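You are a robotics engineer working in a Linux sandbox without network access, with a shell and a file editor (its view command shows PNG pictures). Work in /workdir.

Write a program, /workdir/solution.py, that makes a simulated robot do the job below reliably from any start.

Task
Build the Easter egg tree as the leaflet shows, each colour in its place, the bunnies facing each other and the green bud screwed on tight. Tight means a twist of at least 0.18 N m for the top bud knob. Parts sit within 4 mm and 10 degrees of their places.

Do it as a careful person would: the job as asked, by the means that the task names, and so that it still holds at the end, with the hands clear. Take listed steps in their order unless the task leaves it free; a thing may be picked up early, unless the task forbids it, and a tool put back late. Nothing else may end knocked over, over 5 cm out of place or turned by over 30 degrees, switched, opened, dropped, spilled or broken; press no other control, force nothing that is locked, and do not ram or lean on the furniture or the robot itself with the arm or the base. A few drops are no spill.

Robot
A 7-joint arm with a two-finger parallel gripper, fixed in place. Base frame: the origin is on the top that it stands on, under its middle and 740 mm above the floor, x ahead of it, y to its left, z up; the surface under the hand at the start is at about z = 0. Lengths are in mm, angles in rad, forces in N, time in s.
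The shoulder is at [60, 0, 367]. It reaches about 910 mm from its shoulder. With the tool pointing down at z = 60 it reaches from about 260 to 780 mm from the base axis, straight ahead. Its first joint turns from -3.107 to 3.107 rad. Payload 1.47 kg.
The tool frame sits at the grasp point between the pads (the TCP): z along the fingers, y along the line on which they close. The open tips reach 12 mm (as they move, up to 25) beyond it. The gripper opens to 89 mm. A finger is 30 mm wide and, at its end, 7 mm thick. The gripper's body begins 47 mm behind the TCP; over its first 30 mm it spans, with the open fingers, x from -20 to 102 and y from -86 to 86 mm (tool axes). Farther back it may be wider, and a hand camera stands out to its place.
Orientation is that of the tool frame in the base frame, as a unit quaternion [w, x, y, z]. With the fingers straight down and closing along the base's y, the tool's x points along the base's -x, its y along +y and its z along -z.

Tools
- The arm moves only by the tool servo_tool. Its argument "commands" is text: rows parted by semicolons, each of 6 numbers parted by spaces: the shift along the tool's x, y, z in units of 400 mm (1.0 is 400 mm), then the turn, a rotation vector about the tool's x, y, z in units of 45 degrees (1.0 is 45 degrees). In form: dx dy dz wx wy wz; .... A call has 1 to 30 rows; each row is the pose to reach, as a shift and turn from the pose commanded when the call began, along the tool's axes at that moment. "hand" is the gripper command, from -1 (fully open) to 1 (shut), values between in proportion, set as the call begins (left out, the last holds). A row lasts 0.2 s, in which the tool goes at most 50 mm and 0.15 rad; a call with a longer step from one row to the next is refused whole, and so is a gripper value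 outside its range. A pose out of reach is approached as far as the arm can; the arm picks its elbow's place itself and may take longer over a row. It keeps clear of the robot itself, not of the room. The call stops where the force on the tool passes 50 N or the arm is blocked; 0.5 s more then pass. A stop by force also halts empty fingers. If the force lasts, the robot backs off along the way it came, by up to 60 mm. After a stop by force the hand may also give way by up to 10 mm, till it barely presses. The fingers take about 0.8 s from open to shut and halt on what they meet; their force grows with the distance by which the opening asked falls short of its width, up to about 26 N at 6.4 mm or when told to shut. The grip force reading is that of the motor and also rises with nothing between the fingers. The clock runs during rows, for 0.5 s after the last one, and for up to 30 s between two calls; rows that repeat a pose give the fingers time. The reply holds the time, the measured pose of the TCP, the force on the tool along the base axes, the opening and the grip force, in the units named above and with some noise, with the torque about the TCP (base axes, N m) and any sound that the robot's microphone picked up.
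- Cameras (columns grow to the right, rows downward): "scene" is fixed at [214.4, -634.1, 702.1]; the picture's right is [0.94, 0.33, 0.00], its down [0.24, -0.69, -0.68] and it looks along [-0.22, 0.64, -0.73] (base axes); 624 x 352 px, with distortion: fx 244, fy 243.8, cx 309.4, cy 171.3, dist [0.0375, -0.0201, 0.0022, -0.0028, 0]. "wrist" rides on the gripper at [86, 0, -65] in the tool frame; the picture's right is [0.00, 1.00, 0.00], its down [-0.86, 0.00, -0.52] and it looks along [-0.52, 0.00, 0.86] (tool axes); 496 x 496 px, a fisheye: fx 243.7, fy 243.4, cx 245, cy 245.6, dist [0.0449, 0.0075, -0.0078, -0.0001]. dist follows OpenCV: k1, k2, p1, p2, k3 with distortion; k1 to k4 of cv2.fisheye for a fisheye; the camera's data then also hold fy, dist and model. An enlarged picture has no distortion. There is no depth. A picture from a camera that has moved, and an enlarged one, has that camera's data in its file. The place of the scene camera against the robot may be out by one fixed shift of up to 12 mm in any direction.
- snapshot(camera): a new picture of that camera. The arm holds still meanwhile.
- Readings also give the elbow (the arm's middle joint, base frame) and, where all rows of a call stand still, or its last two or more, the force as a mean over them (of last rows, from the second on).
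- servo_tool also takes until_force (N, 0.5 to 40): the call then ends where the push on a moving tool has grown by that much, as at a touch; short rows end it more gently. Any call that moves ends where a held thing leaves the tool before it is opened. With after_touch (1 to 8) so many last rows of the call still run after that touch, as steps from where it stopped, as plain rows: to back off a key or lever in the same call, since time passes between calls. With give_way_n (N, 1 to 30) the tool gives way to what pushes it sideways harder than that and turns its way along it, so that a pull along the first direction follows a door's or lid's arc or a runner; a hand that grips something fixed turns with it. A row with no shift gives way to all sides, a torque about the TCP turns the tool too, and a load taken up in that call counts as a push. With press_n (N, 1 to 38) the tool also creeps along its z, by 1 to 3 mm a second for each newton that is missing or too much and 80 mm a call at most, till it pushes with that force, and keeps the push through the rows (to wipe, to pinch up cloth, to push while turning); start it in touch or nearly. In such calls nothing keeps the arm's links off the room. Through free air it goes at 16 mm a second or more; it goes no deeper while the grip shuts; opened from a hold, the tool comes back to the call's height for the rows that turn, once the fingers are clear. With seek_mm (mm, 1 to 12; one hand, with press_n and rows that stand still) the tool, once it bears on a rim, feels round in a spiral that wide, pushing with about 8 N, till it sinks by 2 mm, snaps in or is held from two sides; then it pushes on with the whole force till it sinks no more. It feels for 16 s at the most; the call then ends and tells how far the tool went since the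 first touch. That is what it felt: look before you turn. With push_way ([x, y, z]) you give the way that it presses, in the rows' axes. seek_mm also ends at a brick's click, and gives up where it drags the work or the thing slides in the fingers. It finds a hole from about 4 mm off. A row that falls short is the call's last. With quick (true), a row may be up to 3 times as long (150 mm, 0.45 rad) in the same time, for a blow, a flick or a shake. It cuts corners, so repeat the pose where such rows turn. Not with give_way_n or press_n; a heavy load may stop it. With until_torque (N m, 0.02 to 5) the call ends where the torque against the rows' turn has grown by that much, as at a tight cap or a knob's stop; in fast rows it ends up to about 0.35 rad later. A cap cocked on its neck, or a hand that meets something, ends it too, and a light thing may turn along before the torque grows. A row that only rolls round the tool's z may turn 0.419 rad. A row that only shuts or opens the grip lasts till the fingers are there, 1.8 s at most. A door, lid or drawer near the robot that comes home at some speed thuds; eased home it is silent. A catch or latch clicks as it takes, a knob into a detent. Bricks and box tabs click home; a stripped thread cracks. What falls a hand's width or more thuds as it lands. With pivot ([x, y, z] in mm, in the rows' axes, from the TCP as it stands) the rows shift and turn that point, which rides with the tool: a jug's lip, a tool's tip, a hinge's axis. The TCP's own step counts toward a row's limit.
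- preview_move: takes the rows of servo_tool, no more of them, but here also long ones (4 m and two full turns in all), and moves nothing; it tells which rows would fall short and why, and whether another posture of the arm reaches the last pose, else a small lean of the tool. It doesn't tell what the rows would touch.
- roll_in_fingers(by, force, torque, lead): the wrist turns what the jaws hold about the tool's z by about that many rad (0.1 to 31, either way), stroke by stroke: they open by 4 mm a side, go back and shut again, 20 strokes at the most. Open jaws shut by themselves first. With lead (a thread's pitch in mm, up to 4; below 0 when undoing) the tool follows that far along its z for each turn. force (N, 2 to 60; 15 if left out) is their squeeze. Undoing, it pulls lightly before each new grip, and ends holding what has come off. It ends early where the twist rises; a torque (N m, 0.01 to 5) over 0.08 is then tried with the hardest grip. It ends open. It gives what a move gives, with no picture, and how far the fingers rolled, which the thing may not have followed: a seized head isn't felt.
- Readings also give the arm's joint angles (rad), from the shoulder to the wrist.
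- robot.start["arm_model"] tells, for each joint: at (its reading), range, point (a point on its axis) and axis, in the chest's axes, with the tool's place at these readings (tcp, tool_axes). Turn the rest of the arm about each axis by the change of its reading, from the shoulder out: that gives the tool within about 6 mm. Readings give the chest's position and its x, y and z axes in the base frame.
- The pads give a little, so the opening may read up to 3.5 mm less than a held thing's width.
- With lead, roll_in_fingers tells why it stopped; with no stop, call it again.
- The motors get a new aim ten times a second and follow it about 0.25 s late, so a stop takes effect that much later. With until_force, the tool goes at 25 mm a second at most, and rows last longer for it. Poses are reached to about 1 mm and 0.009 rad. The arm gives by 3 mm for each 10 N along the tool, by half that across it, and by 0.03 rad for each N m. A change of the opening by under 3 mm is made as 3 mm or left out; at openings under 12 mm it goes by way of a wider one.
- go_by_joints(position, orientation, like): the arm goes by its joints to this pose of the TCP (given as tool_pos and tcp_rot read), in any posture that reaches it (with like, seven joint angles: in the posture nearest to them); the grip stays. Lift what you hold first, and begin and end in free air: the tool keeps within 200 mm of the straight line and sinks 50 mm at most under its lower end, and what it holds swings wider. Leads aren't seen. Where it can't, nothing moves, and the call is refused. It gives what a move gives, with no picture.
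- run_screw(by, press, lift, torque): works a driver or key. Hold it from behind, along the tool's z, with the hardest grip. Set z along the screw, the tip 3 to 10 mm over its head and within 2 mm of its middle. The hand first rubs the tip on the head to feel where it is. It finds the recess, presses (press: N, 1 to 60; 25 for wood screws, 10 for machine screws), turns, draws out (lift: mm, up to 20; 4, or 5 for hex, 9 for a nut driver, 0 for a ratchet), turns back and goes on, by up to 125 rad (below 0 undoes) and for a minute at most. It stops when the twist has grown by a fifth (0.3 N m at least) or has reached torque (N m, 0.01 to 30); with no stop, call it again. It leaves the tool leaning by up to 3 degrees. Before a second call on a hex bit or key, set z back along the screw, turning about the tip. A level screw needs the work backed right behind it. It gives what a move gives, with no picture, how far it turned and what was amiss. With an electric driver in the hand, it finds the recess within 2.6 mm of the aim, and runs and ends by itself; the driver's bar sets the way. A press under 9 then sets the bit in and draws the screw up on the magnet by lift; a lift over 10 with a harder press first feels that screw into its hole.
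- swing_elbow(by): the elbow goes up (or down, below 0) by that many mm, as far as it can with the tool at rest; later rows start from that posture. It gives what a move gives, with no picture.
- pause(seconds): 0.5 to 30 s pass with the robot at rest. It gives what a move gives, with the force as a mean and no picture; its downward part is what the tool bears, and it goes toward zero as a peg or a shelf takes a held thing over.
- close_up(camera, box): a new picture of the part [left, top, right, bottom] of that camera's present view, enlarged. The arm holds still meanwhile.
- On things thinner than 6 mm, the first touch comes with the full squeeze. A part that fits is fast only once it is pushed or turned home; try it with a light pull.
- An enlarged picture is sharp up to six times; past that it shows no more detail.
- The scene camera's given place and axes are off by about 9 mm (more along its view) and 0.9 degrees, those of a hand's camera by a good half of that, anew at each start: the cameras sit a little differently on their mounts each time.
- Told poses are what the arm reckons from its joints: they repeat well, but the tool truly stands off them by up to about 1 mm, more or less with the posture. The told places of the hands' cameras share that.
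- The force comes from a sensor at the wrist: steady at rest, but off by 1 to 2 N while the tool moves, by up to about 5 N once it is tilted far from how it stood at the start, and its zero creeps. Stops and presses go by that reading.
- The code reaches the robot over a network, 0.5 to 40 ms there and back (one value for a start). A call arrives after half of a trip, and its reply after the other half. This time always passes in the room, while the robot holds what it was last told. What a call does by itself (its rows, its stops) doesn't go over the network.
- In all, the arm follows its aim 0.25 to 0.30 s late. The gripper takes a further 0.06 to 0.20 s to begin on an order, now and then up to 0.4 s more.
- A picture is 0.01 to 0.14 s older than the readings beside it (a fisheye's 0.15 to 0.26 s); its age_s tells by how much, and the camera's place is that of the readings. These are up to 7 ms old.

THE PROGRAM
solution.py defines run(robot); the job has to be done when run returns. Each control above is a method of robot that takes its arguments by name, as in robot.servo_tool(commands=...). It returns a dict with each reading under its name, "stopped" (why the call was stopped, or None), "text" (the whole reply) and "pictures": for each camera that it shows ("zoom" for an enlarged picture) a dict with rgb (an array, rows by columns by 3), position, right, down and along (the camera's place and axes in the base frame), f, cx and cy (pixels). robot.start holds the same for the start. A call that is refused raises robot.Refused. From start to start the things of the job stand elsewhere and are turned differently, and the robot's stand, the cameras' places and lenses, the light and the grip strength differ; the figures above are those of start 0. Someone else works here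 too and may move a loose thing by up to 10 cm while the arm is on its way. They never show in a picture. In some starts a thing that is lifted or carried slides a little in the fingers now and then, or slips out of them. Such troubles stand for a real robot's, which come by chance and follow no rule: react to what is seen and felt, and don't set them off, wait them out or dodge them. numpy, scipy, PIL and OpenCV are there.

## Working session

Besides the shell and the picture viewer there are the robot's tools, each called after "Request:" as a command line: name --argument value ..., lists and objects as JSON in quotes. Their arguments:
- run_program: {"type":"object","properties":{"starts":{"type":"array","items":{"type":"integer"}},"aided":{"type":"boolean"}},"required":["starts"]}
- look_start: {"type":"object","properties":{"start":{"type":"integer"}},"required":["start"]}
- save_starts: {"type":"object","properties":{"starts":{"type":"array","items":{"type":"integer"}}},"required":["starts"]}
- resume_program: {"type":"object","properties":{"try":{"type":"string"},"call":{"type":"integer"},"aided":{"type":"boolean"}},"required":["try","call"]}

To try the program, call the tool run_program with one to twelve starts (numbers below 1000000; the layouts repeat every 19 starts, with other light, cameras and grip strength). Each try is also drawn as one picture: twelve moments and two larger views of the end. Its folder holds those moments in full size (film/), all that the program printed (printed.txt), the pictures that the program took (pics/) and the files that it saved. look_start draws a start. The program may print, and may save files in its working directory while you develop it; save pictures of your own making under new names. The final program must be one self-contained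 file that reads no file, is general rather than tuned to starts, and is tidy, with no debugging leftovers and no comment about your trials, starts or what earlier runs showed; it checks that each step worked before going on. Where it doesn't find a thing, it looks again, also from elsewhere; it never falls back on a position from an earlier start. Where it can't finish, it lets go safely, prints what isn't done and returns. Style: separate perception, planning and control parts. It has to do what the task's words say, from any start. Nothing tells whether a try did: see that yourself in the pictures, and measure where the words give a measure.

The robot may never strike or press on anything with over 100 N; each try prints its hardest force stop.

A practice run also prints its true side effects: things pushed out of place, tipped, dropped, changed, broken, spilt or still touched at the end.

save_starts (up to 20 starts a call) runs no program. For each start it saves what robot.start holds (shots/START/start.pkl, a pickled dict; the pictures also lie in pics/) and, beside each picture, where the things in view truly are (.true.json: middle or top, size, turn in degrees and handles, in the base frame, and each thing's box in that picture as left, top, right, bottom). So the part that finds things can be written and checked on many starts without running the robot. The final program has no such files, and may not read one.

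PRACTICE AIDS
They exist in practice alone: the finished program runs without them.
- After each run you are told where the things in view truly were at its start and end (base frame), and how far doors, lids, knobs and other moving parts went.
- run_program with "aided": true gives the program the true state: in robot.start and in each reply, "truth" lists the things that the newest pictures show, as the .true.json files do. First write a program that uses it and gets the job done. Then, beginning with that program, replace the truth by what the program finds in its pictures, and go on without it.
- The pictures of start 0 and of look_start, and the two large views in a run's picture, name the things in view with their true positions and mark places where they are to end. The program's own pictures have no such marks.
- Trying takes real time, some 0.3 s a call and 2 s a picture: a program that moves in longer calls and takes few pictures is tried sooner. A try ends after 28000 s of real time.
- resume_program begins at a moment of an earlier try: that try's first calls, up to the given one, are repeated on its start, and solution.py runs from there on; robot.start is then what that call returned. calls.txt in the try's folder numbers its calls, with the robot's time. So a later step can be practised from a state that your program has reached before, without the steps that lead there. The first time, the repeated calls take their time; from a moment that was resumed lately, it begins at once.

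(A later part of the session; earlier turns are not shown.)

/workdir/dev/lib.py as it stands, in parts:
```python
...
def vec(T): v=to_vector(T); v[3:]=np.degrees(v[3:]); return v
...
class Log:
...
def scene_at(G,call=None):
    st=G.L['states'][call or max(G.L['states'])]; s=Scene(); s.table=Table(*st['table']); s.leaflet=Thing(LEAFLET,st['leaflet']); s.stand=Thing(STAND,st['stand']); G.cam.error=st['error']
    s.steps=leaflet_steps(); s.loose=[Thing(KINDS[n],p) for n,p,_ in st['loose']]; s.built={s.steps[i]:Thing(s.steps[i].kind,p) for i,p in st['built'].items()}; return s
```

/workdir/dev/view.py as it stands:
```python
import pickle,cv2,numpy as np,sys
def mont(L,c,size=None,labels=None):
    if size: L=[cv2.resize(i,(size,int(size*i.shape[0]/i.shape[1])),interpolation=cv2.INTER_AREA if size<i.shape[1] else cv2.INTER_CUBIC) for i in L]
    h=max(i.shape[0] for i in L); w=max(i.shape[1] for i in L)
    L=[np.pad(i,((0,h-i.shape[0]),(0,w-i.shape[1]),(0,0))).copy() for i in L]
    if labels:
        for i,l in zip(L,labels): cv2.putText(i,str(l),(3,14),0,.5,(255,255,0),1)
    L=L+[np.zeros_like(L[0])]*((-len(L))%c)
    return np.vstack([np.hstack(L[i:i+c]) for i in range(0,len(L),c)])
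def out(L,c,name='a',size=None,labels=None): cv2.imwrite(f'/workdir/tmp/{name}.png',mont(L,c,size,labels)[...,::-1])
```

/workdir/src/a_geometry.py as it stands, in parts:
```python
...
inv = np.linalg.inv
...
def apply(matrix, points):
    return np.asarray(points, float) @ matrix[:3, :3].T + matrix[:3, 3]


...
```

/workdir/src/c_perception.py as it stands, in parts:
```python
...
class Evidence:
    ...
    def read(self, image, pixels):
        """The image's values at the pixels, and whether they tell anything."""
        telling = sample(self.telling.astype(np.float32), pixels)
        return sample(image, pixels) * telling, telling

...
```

Request:
run_program --starts '[130,131,132,133,134,135]'

```text
start 130: the program ran to its end; ended at 2605 s after 1927 calls; force stops 0; side effects: none; picture: runs/064_start130/film.png
truly, at the start (base frame, mm): tree stand middle [250.0, -102.0, 97.0], turned -108.0 degrees; short trunk sleeve middle [207.0, 408.0, 11.0], turned 122.0 degrees; long branch middle [406.0, -62.0, 12.0], turned 77.0 degrees; painted egg middle [621.0, -260.0, 21.0], turned 63.0 degrees; painted egg middle [167.0, -412.0, 21.0], turned 79.0 degrees; painted egg middle [99.0, -492.0, 21.0], turned 8.0 degrees; long trunk sleeve middle [401.0, 144.0, 25.0], turned 173.0 degrees; medium branch middle [69.0, 279.0, 12.0], turned -89.0 degrees; painted egg middle [297.0, -570.0, 21.0], turned -113.0 degrees; painted egg middle [471.0, -228.0, 21.0], turned 172.0 degrees; long trunk sleeve middle [157.0, 181.0, 25.0], turned 107.0 degrees; short branch middle [238.0, 110.0, 12.0], turned -165.0 degrees; painted egg middle [354.0, -414.0, 21.0], turned 165.0 degrees; painted egg middle [174.0, -307.0, 21.0], turned 65.0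 degrees; wooden bunny middle [308.0, -348.0, 38.0], turned -106.0 degrees; potted wooden tulip middle [514.0, -455.0, 31.0], turned -27.0 degrees
truly, at the end (base frame, mm): tree stand middle [250.0, -102.0, 97.0], turned -108.0 degrees; long branch middle [269.0, -108.0, 56.0], turned -108.0 degrees; painted egg middle [251.0, -165.0, 77.0], turned 89.0 degrees; painted egg middle [288.0, -51.0, 77.0], turned -133.0 degrees; painted egg middle [236.0, -211.0, 77.0], turned -62.0 degrees; painted egg middle [302.0, -6.0, 77.0], turned 143.0 degrees; long trunk sleeve middle [269.0, -108.0, 82.0], turned -32.0 degrees; medium branch middle [269.0, -108.0, 119.0], turned 162.0 degrees; painted egg middle [201.0, -86.0, 136.0], turned -131.0 degrees; painted egg middle [236.0, -91.0, 138.0], turned 145.0 degrees; long trunk sleeve middle [143.0, 181.0, 13.0], turned -124.0 degrees; short branch middle [238.0, 110.0, 12.0], turned -165.0 degrees; painted egg middle [354.0, -414.0, 21.0], turned 165.0 degrees; painted egg middle [174.0, -307.0, 21.0], turned 65.0 degrees; wooden bunny middle [246.0, -6.0, 53.0], turned -108.0 degrees; potted wooden tulip middle [204.0, -132.0, 46.0], turned 41.0 degrees
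Setback: the tulip is not where it was.
Setback: the blue egg has slipped out of the hand.
Setback: the blue egg has slipped out of the hand.
Setback: the blue egg has slipped out of the hand.
Setback: the long sleeve has slipped out of the hand.
Setback: the long sleeve has slipped out of the hand.
Setback: the yellow egg has slipped out of the hand.
Setback: no yellow egg is to be seen.
Setback: no yellow egg is to be seen.
Setback: no yellow egg is to be seen.
Setback: no yellow egg is to be seen.
Setback: no yellow egg is to be seen.
Not done: yellow egg, long sleeve, short branch, bud, purple egg, purple egg, tightening the bud
1927 calls 749 pics 2154s (robot 868s)

start 131: the program ran to its end; ended at 1553 s after 1163 calls; force stops 0; side effects: none; picture: runs/064_start131/film.png
truly, at the start (base frame, mm): tree stand middle [229.0, 123.0, 97.0], turned -90.0 degrees; short trunk sleeve middle [270.0, 530.0, 11.0], turned 71.0 degrees; long branch middle [319.0, 331.0, 12.0], turned 4.0 degrees; painted egg middle [444.0, -176.0, 21.0], turned 103.0 degrees; painted egg middle [503.0, -15.0, 21.0], turned 87.0 degrees; painted egg middle [223.0, -94.0, 21.0], turned -104.0 degrees; painted egg middle [338.0, -231.0, 21.0], turned 50.0 degrees; long trunk sleeve middle [326.0, 507.0, 25.0], turned 30.0 degrees; medium branch middle [227.0, 602.0, 12.0], turned -163.0 degrees; painted egg middle [447.0, -15.0, 21.0], turned 170.0 degrees; painted egg middle [306.0, -161.0, 21.0], turned 12.0 degrees; long trunk sleeve middle [427.0, 412.0, 25.0], turned -24.0 degrees; short branch middle [300.0, 413.0, 12.0], turned -13.0 degrees; painted egg middle [416.0, -297.0, 21.0], turned -140.0 degrees; painted egg middle [157.0, -374.0,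 21.0], turned 25.0 degrees; wooden bunny middle [352.0, -1.0, 38.0], turned -65.0 degrees
truly, at the end (base frame, mm): tree stand middle [321.0, 124.0, 97.0], turned -78.0 degrees; short trunk sleeve middle [341.0, 128.0, 34.0], turned -157.0 degrees; long branch middle [340.0, 128.0, 56.0], turned 102.0 degrees; painted egg middle [353.0, 69.0, 77.0], turned 41.0 degrees; painted egg middle [327.0, 187.0, 77.0], turned -170.0 degrees; painted egg middle [365.0, 28.0, 80.0], turned -150.0 degrees; painted egg middle [317.0, 233.0, 77.0], turned -176.0 degrees; long trunk sleeve middle [340.0, 127.0, 82.0], turned -17.0 degrees; medium branch middle [379.0, 153.0, 42.0], turned 176.0 degrees; painted egg middle [447.0, -15.0, 21.0], turned 170.0 degrees; painted egg middle [306.0, -161.0, 21.0], turned 12.0 degrees; long trunk sleeve middle [427.0, 412.0, 25.0], turned -24.0 degrees; short branch middle [300.0, 413.0, 12.0], turned -13.0 degrees; painted egg middle [416.0, -297.0, 21.0], turned -140.0 degrees; painted egg middle [157.0, -374.0, 21.0], turned 25.0 degrees; wooden bunny middle [268.0, 205.0, 53.0], turned -78.0 degrees
Setback: the brown bunny has slipped out of the hand.
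Setback: the medium branch has slipped out of the hand.
Setback: no medium branch is to be seen.
Setback: no medium branch can be brought to its place.
Setback: no medium branch is to be seen.
Setback: no medium branch can be brought to its place.
Not done: blue egg, medium branch, yellow egg, yellow egg, long sleeve, short branch, bud, purple egg, purple egg, tightening the bud
1162 calls 436 pics 1626s (robot 538s)

start 132: the program ran to its end; ended at 2201 s after 1716 calls; force stops 0; side effects: none; picture: runs/064_start132/film.png
truly, at the start (base frame, mm): tree stand middle [258.0, 5.0, 97.0], turned -79.0 degrees; long branch middle [273.0, 196.0, 12.0], turned -8.0 degrees; painted egg middle [269.0, -313.0, 21.0], turned 142.0 degrees; painted egg middle [563.0, -226.0, 21.0], turned 97.0 degrees; painted egg middle [203.0, -276.0, 21.0], turned -170.0 degrees; painted egg middle [185.0, -439.0, 21.0], turned -29.0 degrees; long trunk sleeve middle [376.0, 455.0, 25.0], turned -60.0 degrees; medium branch middle [280.0, 290.0, 12.0], turned 3.0 degrees; painted egg middle [404.0, -272.0, 21.0], turned -113.0 degrees; painted egg middle [472.0, -116.0, 21.0], turned 118.0 degrees; long trunk sleeve middle [417.0, 259.0, 25.0], turned 20.0 degrees; short branch middle [303.0, 465.0, 12.0], turned -87.0 degrees; painted egg middle [140.0, -274.0, 21.0], turned -165.0 degrees; painted egg middle [401.0, -92.0, 21.0], turned 151.0 degrees; wooden bunny middle [277.0, -227.0, 38.0], turned -108.0 degrees; potted wooden tulip middle [489.0, -208.0, 31.0], turned -63.0 degrees
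truly, at the end (base frame, mm): tree stand middle [259.0, 6.0, 97.0], turned -92.0 degrees; long branch middle [279.0, 5.0, 57.0], turned 89.0 degrees; painted egg middle [243.0, -88.0, 38.0], turned 138.0 degrees; painted egg middle [280.0, 66.0, 76.0], turned -129.0 degrees; painted egg middle [203.0, -276.0, 21.0], turned -170.0 degrees; painted egg middle [185.0, -439.0, 21.0], turned -29.0 degrees; long trunk sleeve middle [376.0, 455.0, 25.0], turned -60.0 degrees; medium branch middle [280.0, 290.0, 12.0], turned 3.0 degrees; painted egg middle [404.0, -272.0, 21.0], turned -113.0 degrees; painted egg middle [472.0, -116.0, 21.0], turned 118.0 degrees; long trunk sleeve middle [417.0, 259.0, 25.0], turned 20.0 degrees; short branch middle [303.0, 465.0, 12.0], turned -87.0 degrees; painted egg middle [140.0, -274.0, 21.0], turned -165.0 degrees; painted egg middle [401.0, -92.0, 21.0], turned 151.0 degrees; wooden bunny middle [227.0, 97.0, 53.0], turned -92.0 degrees; potted wooden tulip middle [226.0, 50.0, 46.0], turned 12.0 degrees
Setback: the tulip is not where it was.
Setback: a move fell short.
Setback: the brown bunny found no way in.
Setback: the short sleeve has slipped out of the hand.
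Setback: the short sleeve sits too badly in the hand.
Setback: the short sleeve is stuck on its way home.
Setback: the pink egg has slipped out of the hand.
Setback: no pink egg can be brought to its place.
Setback: no pink egg can be brought to its place.
Setback: no pink egg can be brought to its place.
Setback: no pink egg can be brought to its place.
Not done: pink egg, blue egg, blue egg, long sleeve, medium branch, yellow egg, yellow egg, long sleeve, short branch, bud, purple egg, purple egg, tightening the bud
1715 calls 658 pics 2125s (robot 753s)

start 133: the program ran to its end; ended at 2125 s after 1637 calls; force stops 1, the hardest at 50 N; side effects: none; picture: runs/064_start133/film.png
truly, at the start (base frame, mm): tree stand middle [327.0, 129.0, 97.0], turned -94.0 degrees; short trunk sleeve middle [343.0, 615.0, 11.0], turned 166.0 degrees; long branch middle [332.0, 307.0, 12.0], turned 5.0 degrees; painted egg middle [445.0, -327.0, 21.0], turned 27.0 degrees; painted egg middle [506.0, -86.0, 21.0], turned -3.0 degrees; painted egg middle [329.0, -144.0, 21.0], turned -179.0 degrees; painted egg middle [279.0, -253.0, 21.0], turned 52.0 degrees; long trunk sleeve middle [286.0, 494.0, 25.0], turned -123.0 degrees; medium branch middle [355.0, 400.0, 12.0], turned -178.0 degrees; painted egg middle [197.0, -247.0, 21.0], turned -25.0 degrees; painted egg middle [413.0, -214.0, 21.0], turned 49.0 degrees; long trunk sleeve middle [378.0, 484.0, 25.0], turned 126.0 degrees; short branch middle [110.0, 460.0, 12.0], turned 112.0 degrees; painted egg middle [432.0, -38.0, 21.0], turned 165.0 degrees; painted egg middle [62.0, -292.0, 21.0], turned 115.0 degrees; wooden bunny middle [221.0, -134.0, 38.0], turned -65.0 degrees
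truly, at the end (base frame, mm): tree stand middle [274.0, 139.0, 97.0], turned -98.0 degrees; short trunk sleeve middle [294.0, 137.0, 34.0], turned -67.0 degrees; long branch middle [294.0, 136.0, 56.0], turned 82.0 degrees; painted egg middle [302.0, 196.0, 77.0], turned 145.0 degrees; painted egg middle [285.0, 77.0, 77.0], turned -58.0 degrees; painted egg middle [278.0, 29.0, 77.0], turned 144.0 degrees; painted egg middle [309.0, 243.0, 77.0], turned -167.0 degrees; long trunk sleeve middle [286.0, 494.0, 25.0], turned -123.0 degrees; medium branch middle [360.0, 159.0, 47.0], turned 176.0 degrees; painted egg middle [197.0, -247.0, 21.0], turned -25.0 degrees; painted egg middle [413.0, -214.0, 21.0], turned 49.0 degrees; long trunk sleeve middle [294.0, 135.0, 82.0], turned 82.0 degrees; short branch middle [110.0, 460.0, 12.0], turned 112.0 degrees; painted egg middle [432.0, -38.0, 21.0], turned 165.0 degrees; painted egg middle [62.0, -292.0, 21.0], turned 115.0 degrees; wooden bunny middle [253.0, 233.0, 53.0], turned -99.0 degrees
Setback: a move was stopped: stopped in row 19: the force on the tool passed its limit at 50 N (the readings are from after the stop); the commanded pose is now the measured one.
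Setback: the tulip has slipped out of the hand.
Setback: the white bunny has slipped out of the hand.
Setback: no white bunny is to be seen.
Setback: no white bunny is to be seen.
Setback: the medium branch has slipped out of the hand.
Setback: no medium branch can be brought to its place.
Setback: no medium branch is to be seen.
Setback: the medium branch has moved.
Setback: no medium branch is to be seen.
Not done: medium branch, yellow egg, yellow egg, long sleeve, short branch, bud, purple egg, purple egg, tightening the bud
1636 calls 657 pics 2143s (robot 715s)

start 134: the program ran to its end; ended at 1362 s after 1085 calls; force stops 4, the hardest at 58 N; side effects: none; picture: runs/064_start134/film.png
truly, at the start (base frame, mm): tree stand middle [277.0, -117.0, 97.0], turned -141.0 degrees; short trunk sleeve middle [602.0, 40.0, 11.0], turned -49.0 degrees; long branch middle [431.0, 29.0, 12.0], turned -55.0 degrees; painted egg middle [-106.0, -401.0, 21.0], turned -71.0 degrees; painted egg middle [156.0, -345.0, 21.0], turned 44.0 degrees; painted egg middle [52.0, -387.0, 21.0], turned 47.0 degrees; painted egg middle [431.0, -454.0, 21.0], turned 109.0 degrees; long trunk sleeve middle [267.0, 194.0, 25.0], turned -43.0 degrees; medium branch middle [529.0, 256.0, 12.0], turned -80.0 degrees; painted egg middle [129.0, -571.0, 21.0], turned 62.0 degrees; painted egg middle [119.0, -224.0, 21.0], turned 82.0 degrees; long trunk sleeve middle [421.0, -126.0, 25.0], turned 14.0 degrees; short branch middle [494.0, 80.0, 12.0], turned -51.0 degrees; painted egg middle [-108.0, -175.0, 21.0], turned 127.0 degrees; painted egg middle [207.0, -516.0, 21.0], turned 30.0 degrees; wooden bunny middle [235.0, -370.0, 38.0], turned -158.0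 degrees
truly, at the end (base frame, mm): tree stand middle [278.0, -119.0, 97.0], turned -116.0 degrees; long branch middle [296.0, -127.0, 57.0], turned -116.0 degrees; painted egg middle [270.0, -180.0, 80.0], turned -65.0 degrees; painted egg middle [323.0, -73.0, 76.0], turned -177.0 degrees; painted egg middle [344.0, -30.0, 74.0], turned -175.0 degrees; painted egg middle [363.0, -250.0, 16.0], turned 81.0 degrees; long trunk sleeve middle [267.0, 194.0, 25.0], turned -43.0 degrees; medium branch middle [529.0, 256.0, 12.0], turned -80.0 degrees; painted egg middle [129.0, -571.0, 21.0], turned 62.0 degrees; painted egg middle [119.0, -224.0, 21.0], turned 82.0 degrees; long trunk sleeve middle [421.0, -126.0, 25.0], turned 14.0 degrees; short branch middle [494.0, 80.0, 12.0], turned -51.0 degrees; painted egg middle [-108.0, -175.0, 21.0], turned 127.0 degrees; painted egg middle [207.0, -516.0, 21.0], turned 30.0 degrees; wooden bunny middle [287.0, -23.0, 53.0], turned -116.0 degrees; potted wooden tulip middle [228.0, -142.0, 46.0], turned 153.0 degrees
Setback: the brown bunny has slipped out of the hand.
Setback: a move was stopped: stopped in row 21: the force on the tool passed its limit at 50 N (the readings are from after the stop); the commanded pose is now the measured one.
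Setback: a move was stopped: stopped in row 19: the force on the tool passed its limit at 58 N (the readings are from after the stop); the commanded pose is now the measured one.
Setback: a move was stopped: stopped in row 21: the force on the tool passed its limit at 50 N (the readings are from after the stop); the commanded pose is now the measured one.
Setback: a move was stopped: stopped in row 5: the force on the tool passed its limit at 50 N (the readings are from after the stop); the commanded pose is now the measured one.
Setback: the blue egg has slipped out of the hand.
Not done: blue egg, long sleeve, medium branch, yellow egg, yellow egg, long sleeve, short branch, bud, purple egg, purple egg, tightening the bud
1085 calls 399 pics 1474s (robot 480s)

start 135: the program ran to its end; ended at 1683 s after 1392 calls; force stops 0; side effects: none; picture: runs/064_start135/film.png
truly, at the start (base frame, mm): tree stand middle [295.0, 84.0, 97.0], turned -6.0 degrees; short trunk sleeve middle [784.0, 246.0, 11.0], turned 110.0 degrees; long branch middle [537.0, 170.0, 12.0], turned -53.0 degrees; painted egg middle [143.0, -193.0, 21.0], turned -3.0 degrees; painted egg middle [202.0, -436.0, 21.0], turned -21.0 degrees; painted egg middle [380.0, -291.0, 21.0], turned -135.0 degrees; painted egg middle [68.0, -327.0, 21.0], turned -80.0 degrees; long trunk sleeve middle [726.0, 170.0, 25.0], turned 8.0 degrees; medium branch middle [494.0, 474.0, 12.0], turned -145.0 degrees; painted egg middle [72.0, -159.0, 21.0], turned -158.0 degrees; painted egg middle [183.0, -152.0, 21.0], turned 140.0 degrees; long trunk sleeve middle [357.0, 268.0, 25.0], turned 6.0 degrees; short branch middle [545.0, 315.0, 12.0], turned -57.0 degrees; painted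 egg middle [177.0, -366.0, 21.0], turned 111.0 degrees; painted egg middle [537.0, -204.0, 21.0], turned -96.0 degrees; wooden bunny middle [336.0, -141.0, 38.0], turned -121.0 degrees
truly, at the end (base frame, mm): tree stand middle [366.0, 60.0, 97.0], turned -7.0 degrees; short trunk sleeve middle [369.0, 81.0, 34.0], turned 43.0 degrees; long branch middle [365.0, 64.0, 37.0], turned -11.0 degrees; painted egg middle [143.0, -193.0, 21.0], turned -3.0 degrees; painted egg middle [202.0, -436.0, 21.0], turned -21.0 degrees; painted egg middle [380.0, -291.0, 21.0], turned -135.0 degrees; painted egg middle [68.0, -327.0, 21.0], turned -80.0 degrees; long trunk sleeve middle [726.0, 170.0, 25.0], turned 8.0 degrees; medium branch middle [494.0, 474.0, 12.0], turned -145.0 degrees; painted egg middle [72.0, -159.0, 21.0], turned -158.0 degrees; painted egg middle [183.0, -152.0, 21.0], turned 140.0 degrees; long trunk sleeve middle [365.0, 277.0, 25.0], turned -8.0 degrees; short branch middle [545.0, 315.0, 12.0], turned -57.0 degrees; painted egg middle [177.0, -366.0, 21.0], turned 111.0 degrees; painted egg middle [537.0, -204.0, 21.0], turned -96.0 degrees; wooden bunny middle [272.0, 38.0, 53.0], turned -7.0 degrees
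Setback: the camera could not be calibrated.
Setback: the white bunny is stuck on its way home.
Setback: the white bunny is stuck on its way home.
Setback: the brown bunny has slipped out of the hand.
Setback: the long branch has slipped out of the hand.
Setback: the long branch has slipped out of the hand.
Setback: no long branch can be brought to its place.
Setback: no long branch can be brought to its place.
Setback: no long branch can be brought to its place.
Not done: long branch, pink egg, pink egg, blue egg, blue egg, long sleeve, medium branch, yellow egg, yellow egg, long sleeve, short branch, bud, purple egg, purple egg, tightening the bud
1392 calls 536 pics 1771s (robot 592s)
```

```bash
cd /workdir && cat > tmp/t_stop.py <<'E'
exec(open('/workdir/dev/lib.py').read())
for r in sys.argv[1:]:
    G=Log(r); S=scene_at(G); print(r,vec(S.table.frame),S.table.half,np.round(S.table.frame[0,:2]))
    for i,(n,k,x,t) in enumerate(G.calls):
        if 'passed its limit' in (x.get('stopped') or ''): print('  ',i,n,x['tool_pos'],apply(inv(S.table.frame),x['tool_pos']),x['contact_force'],np.round(x['joint angles'],2))
E
python3 tmp/t_stop.py 064_start133 064_start134 064_start135;  dev/n 064_start133 | head -12; dev/n 064_start135 | head -40; dev/n 064_start132 | head -42
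```

```text
064_start133 [286.47 120.56   0.     0.     0.    90.5 ] [609.01 408.73] [-0. -1.]
   117 servo_tool [296.2, 177.0, 102.9] [ 56.35 -10.23 102.9 ] [0.0, 0.4, 2.4] [ 0.3   0.09  0.38  2.71 -0.28  0.55 -0.3 ]
064_start134 [ 289.78 -111.81    0.      0.      0.     46.47] [617.34 414.22] [ 1. -1.]
   627 servo_tool [399.8, -414.7, 109.7] [-143.81 -288.39  109.7 ] [-2.6, 3.0, 2.0] [-0.56  0.71 -0.38  1.71  0.27  0.99 -0.26]
   696 servo_tool [401.9, -417.7, 106.0] [-144.54 -291.98  106.  ] [0.0, -0.1, -0.3] [-0.76  0.66 -0.12  1.77  0.01  0.88 -0.35]
   820 servo_tool [365.2, -471.8, 127.8] [-209.03 -302.63  127.8 ] [0.2, -0.5, 0.3] [-1.54  0.77  0.64  1.69 -0.47  0.98  0.61]
   932 servo_tool [401.8, -463.9, 100.2] [-178.1  -323.72  100.2 ] [-0.4, -0.5, 0.5] [-0.95  0.63  0.02  1.88 -0.02  0.54  0.49]
064_start135 [354.98  26.4    0.     0.     0.    46.32] [608.74 406.32] [ 1. -1.]
== 064_start133
[97] LOOKED mount [ 2.   0.3 -3.  -0.2 -0.4  0.2] found 19 of 19 ['bud']
[118] TROUBLE in build a move was stopped: stopped in row 19: the force on the tool passed its limit at 50 N (the readings are from after the stop); the commanded pose is
[176]  #81 track_stand stand [-3.7 -1.4  0.3 -0.  -0.  -1.2] s0.10 !
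[176] LOOKED mount [ 2.   0.3 -3.  -0.2 -0.4  0.2] found 18 of 19 ['bud']
[181] SLID tulip 1.3 mm 5.6 deg s0.72
[186] PUT DOWN tulip
[287] TROUBLE in command the tulip has slipped out of the hand
[352] LOOKED mount [ 2.   0.3 -3.  -0.2 -0.4  0.2] found 17 of 17 ['bud']
[379] DROPPED white bunny [-104.  -23.  101.]
[382] TROUBLE in build the white bunny has slipped out of the hand
[494] SITS white bunny False !
== 064_start135
[101] CUT 12 of 17 [ 2.   1.4 -2.2  2.7  0.9  1.6  0.5] !
[103] CUT 4 of 9 [ 2.3  1.7 -1.9  2.5  0.9  1.6  0.9] !
[105] CUT 1 of 6 [ 2.5  1.7 -1.8  2.3  0.8  1.6  1.2] !
[107] CUT 0 of 5 [ 2.6  1.6 -1.7  2.3  0.6  1.6  1.4] !
[170] TROUBLE in look_round the camera could not be calibrated
[268] LOOKED mount [-3.4  0.1  3.3 -0.6 -0.4  0.1] found 19 of 19 ['bud']
[359] SLID white bunny 1.7 mm 2.1 deg s0.91
[370] feel 7 True [280.   37.1  64.1] [-0.8, -0.1, 1.7] !
[372] feel 9 True [280.2  37.   64.3] [-0.8, -0.3, 1.3] !
[373] feel 11 True [280.2  37.1  64.2] [-0.8, -0.2, 1.4] !
[373] TROUBLE in insert the white bunny is stuck on its way home
[385] PUT DOWN white bunny
[454] SITS white bunny False !
[454] LOOKED mount [-3.4  0.1  3.3 -0.6 -0.4  0.1] found 17 of 17 ['bud']
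[481] SLID white bunny 2.0 mm 2.7 deg s0.93
[489] feel 7 True [279.9  36.8  65.3] [-0.4, 0.1, 1.5] !
[491] feel 9 True [280.2  36.6  65.4] [-0.4, 0.0, 1.6] !
[492] feel 11 True [280.4  36.6  65.4] [-0.3, 0.2, 1.6] !
[492] TROUBLE in insert the white bunny is stuck on its way home
[503] PUT DOWN white bunny
[614] SITS white bunny False !
[614] LOOKED mount [-3.4  0.1  3.3 -0.6 -0.4  0.1] found 17 of 17 ['bud']
[678] DROPPED brown bunny [ 91. -56.  96.]
[681] TROUBLE in build the brown bunny has slipped out of the hand
[758] SITS brown bunny False !
[770] LOOKED mount [-3.4  0.1  3.3 -0.6 -0.4  0.1] found 16 of 16 ['brown bunny', 'bud']
[780] plan brown bunny LYING c19.4 hold (-4.1, 2.5, 22.5) [ -11  396   30 -135  -27] [ -22  351   26 -128   63] !
[802] PUT DOWN brown bunny
[842] plan short sleeve  c13.4 hold (0, 0, 15) [ 19 757  27 -49  63] [  16  322   50 -114   63] !
[887]  #468 locate long branch [-2.9  3.6  0.2 -0.3 -0.2 -0.2] s0.81 !
[900] DROPPED long branch [-17.  28. 236.]
[903] TROUBLE in build the long branch has slipped out of the hand
[966] SITS long branch False !
[966] LOOKED mount [-3.4  0.1  3.3 -0.6 -0.4  0.1] found 14 of 14 ['bud']
[977]  #547 locate long branch [-1.   2.4 -1.9  0.   0.1 -0.1] s0.69 !
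[984]  #548 locate long branch [-0.1  0.3 -0.9 -0.  -0.   0. ] s0.60 !
[988] SLID long branch 0.8 mm 2.8 deg s0.45
[993] SLID long branch 0.0 mm 0.0 deg s0.54
[996] SLID long branch 0.0 mm 0.0 deg s0.57
== 064_start132
[101] LOOKED mount [-2.5  0.9  0.2 -0.4 -0.4  0.1] found 19 of 19 ['bud']
[101] MOVE STAND [0. 0.] -12.0 !
[162]  #87 locate tulip [-6.1  1.6  0.2 -0.  -0.  -0. ] s0.08 !
[162] TROUBLE in take the tulip is not where it was
[222] LOOKED mount [-2.5  0.9  0.2 -0.4 -0.4  0.1] found 18 of 18 ['bud']
[247] SLID tulip 0.9 mm 3.1 deg s0.80
[267] plan white bunny  c14.1 hold (3, 0, 36) [-47 316  49 120   0] [ 29 189  63  60   0] !
[297] ODD ["out of reach, approached as far as the arm can: row 5 (row 5: the arm would meet the robot's body; short by 5.0 mm and 0.0 rad)"]
[297] TROUBLE in build a move fell short
[359] LOOKED mount [-2.5  0.9  0.2 -0.4 -0.4  0.1] found 16 of 16 ['bud']
[435] TROUBLE in insert the brown bunny found no way in
[442] TROUBLE in command a move was refused: it found no way there; nothing moved
[455] PUT DOWN brown bunny
[569] SITS brown bunny False !
[569] LOOKED mount [-2.5  0.9  0.2 -0.4 -0.4  0.1] found 16 of 16 ['bud']
[611] plan short sleeve  c13.2 hold (0, 0, 15) [ 96 293  27 114  63] [  0 225  49 134  63] !
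[632] DROPPED short sleeve [ 22.  33. 240.]
[635] TROUBLE in build the short sleeve has slipped out of the hand
[709] LOOKED mount [-2.5  0.9  0.2 -0.4 -0.4  0.1] found 15 of 15 ['bud']
[713] plan short sleeve  c17.5 hold (0, 0, 15) [ -6 231  50 126  63] [  0 224  49 134  63] !
[734] SLID short sleeve 3.1 mm 4.0 deg s0.76
[735] TROUBLE in build the short sleeve sits too badly in the hand
[744] PUT DOWN short sleeve
[859] SITS short sleeve False !
[859] LOOKED mount [-2.5  0.9  0.2 -0.4 -0.4  0.1] found 15 of 15 ['bud']
[863] plan short sleeve  c14.5 hold (0, 0, 15) [-91 408  27 136  63] [   4  223   49 -125   63] !
[866] CUT 11 of 20 [-2.4 -0.6  0.6  3.  -1.1 -0.2  1.4] !
[867] ODD ["out of reach, approached as far as the arm can: row 2 (row 2: the arm would meet the robot's body; short by 6.0 mm and 0.105 rad)"]
[875] CUT 19 of 20 [-1.6 -0.5 -0.1  2.3 -0.   1.3  0.2] !
[916] ODD ['out of reach, approached as far as the arm can: row 27 (row 27: joint 1, 7 at its end (1 is at the shoulder); short by 5.0 mm and 0.0 rad)']
[917] ODD ['out of reach, approached as far as the arm can: row 3 (row 3: joint 1, 7 at its end (1 is at the shoulder); short by 6.0 mm and 0.017 rad)']
[918] ODD ['out of reach, approached as far as the arm can: row 3 (row 3: joint 1, 7 at its end (1 is at the shoulder); short by 6.0 mm and 0.017 rad)']
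[919] ODD ['out of reach, approached as far as the arm can: row 2 (row 2: joint 1, 7 at its end (1 is at the shoulder); short by 5.0 mm and 0.0 rad)']
[919] feel 7 True [282.7  14.4 173.7] [1.4, 0.3, 0.3] !
[921] ODD ['out of reach, approached as far as the arm can: row 3 (row 3: joint 1, 7 at its end (1 is at the shoulder); short by 6.0 mm and 0.017 rad)']
[921] feel 9 True [282.1  13.4 169.7] [1.4, 0.9, -0.6] !
[922] ODD ['out of reach, approached as far as the arm can: row 3 (row 3: joint 1, 7 at its end (1 is at the shoulder); short by 6.0 mm and 0.017 rad)']
[923] ODD ['out of reach, approached as far as the arm can: row 9 (row 9: joint 1, 7 at its end (1 is at the shoulder); short by 3.0 mm and 0.017 rad)']
[923] feel 11 False [282.6  13.2 157.4] [-2.9, 6.6, 5.1] !
[923] TROUBLE in insert the short sleeve is stuck on its way home
[947] PUT DOWN short sleeve
```

```bash
cd /workdir; ls; wc -l src/*; cat dev/make.py; grep -n "headroom" -r src
```

```text
dev
pics
runs
shots
solution.py
src
start0
tmp
   175 src/a_geometry.py
   198 src/b_kit.py
   769 src/c_perception.py
   735 src/d_planning.py
   257 src/e_control.py
   462 src/f_job.py
  2596 total
"""make.py [final] | [resume RUN CALL] [hook FILE]"""
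import glob,sys,pickle,numpy as np
a=sys.argv[1:]; s=''.join(open(f).read() for f in sorted(glob.glob('/workdir/src/[a-f]_*.py')))
if 'final' not in a:
    res='None'
    if 'resume' in a:
        i=a.index('resume'); L=pickle.load(open(sorted(glob.glob(f'/workdir/runs/{a[i+1]}*/log.pkl'))[0],'rb')); print(sorted(L['states']))
        res='__import__("pickle").loads(%r)'%pickle.dumps(L['states'][int(a[i+2])])
    s+='\nRESUME = '+res+'\nDEV_HOOK = lambda job: job.run()\n'+open('/workdir/dev/suffix.py').read()
    if 'hook' in a: s+=open(a[a.index('hook')+1]).read()
compile(s,'solution.py','exec'); open('/workdir/solution.py','w').write(s)
src/c_perception.py:464:    def headroom(self, points):
src/d_planning.py:205:            nearest = np.minimum(nearest, np.maximum(self.table.headroom(points), within))
```

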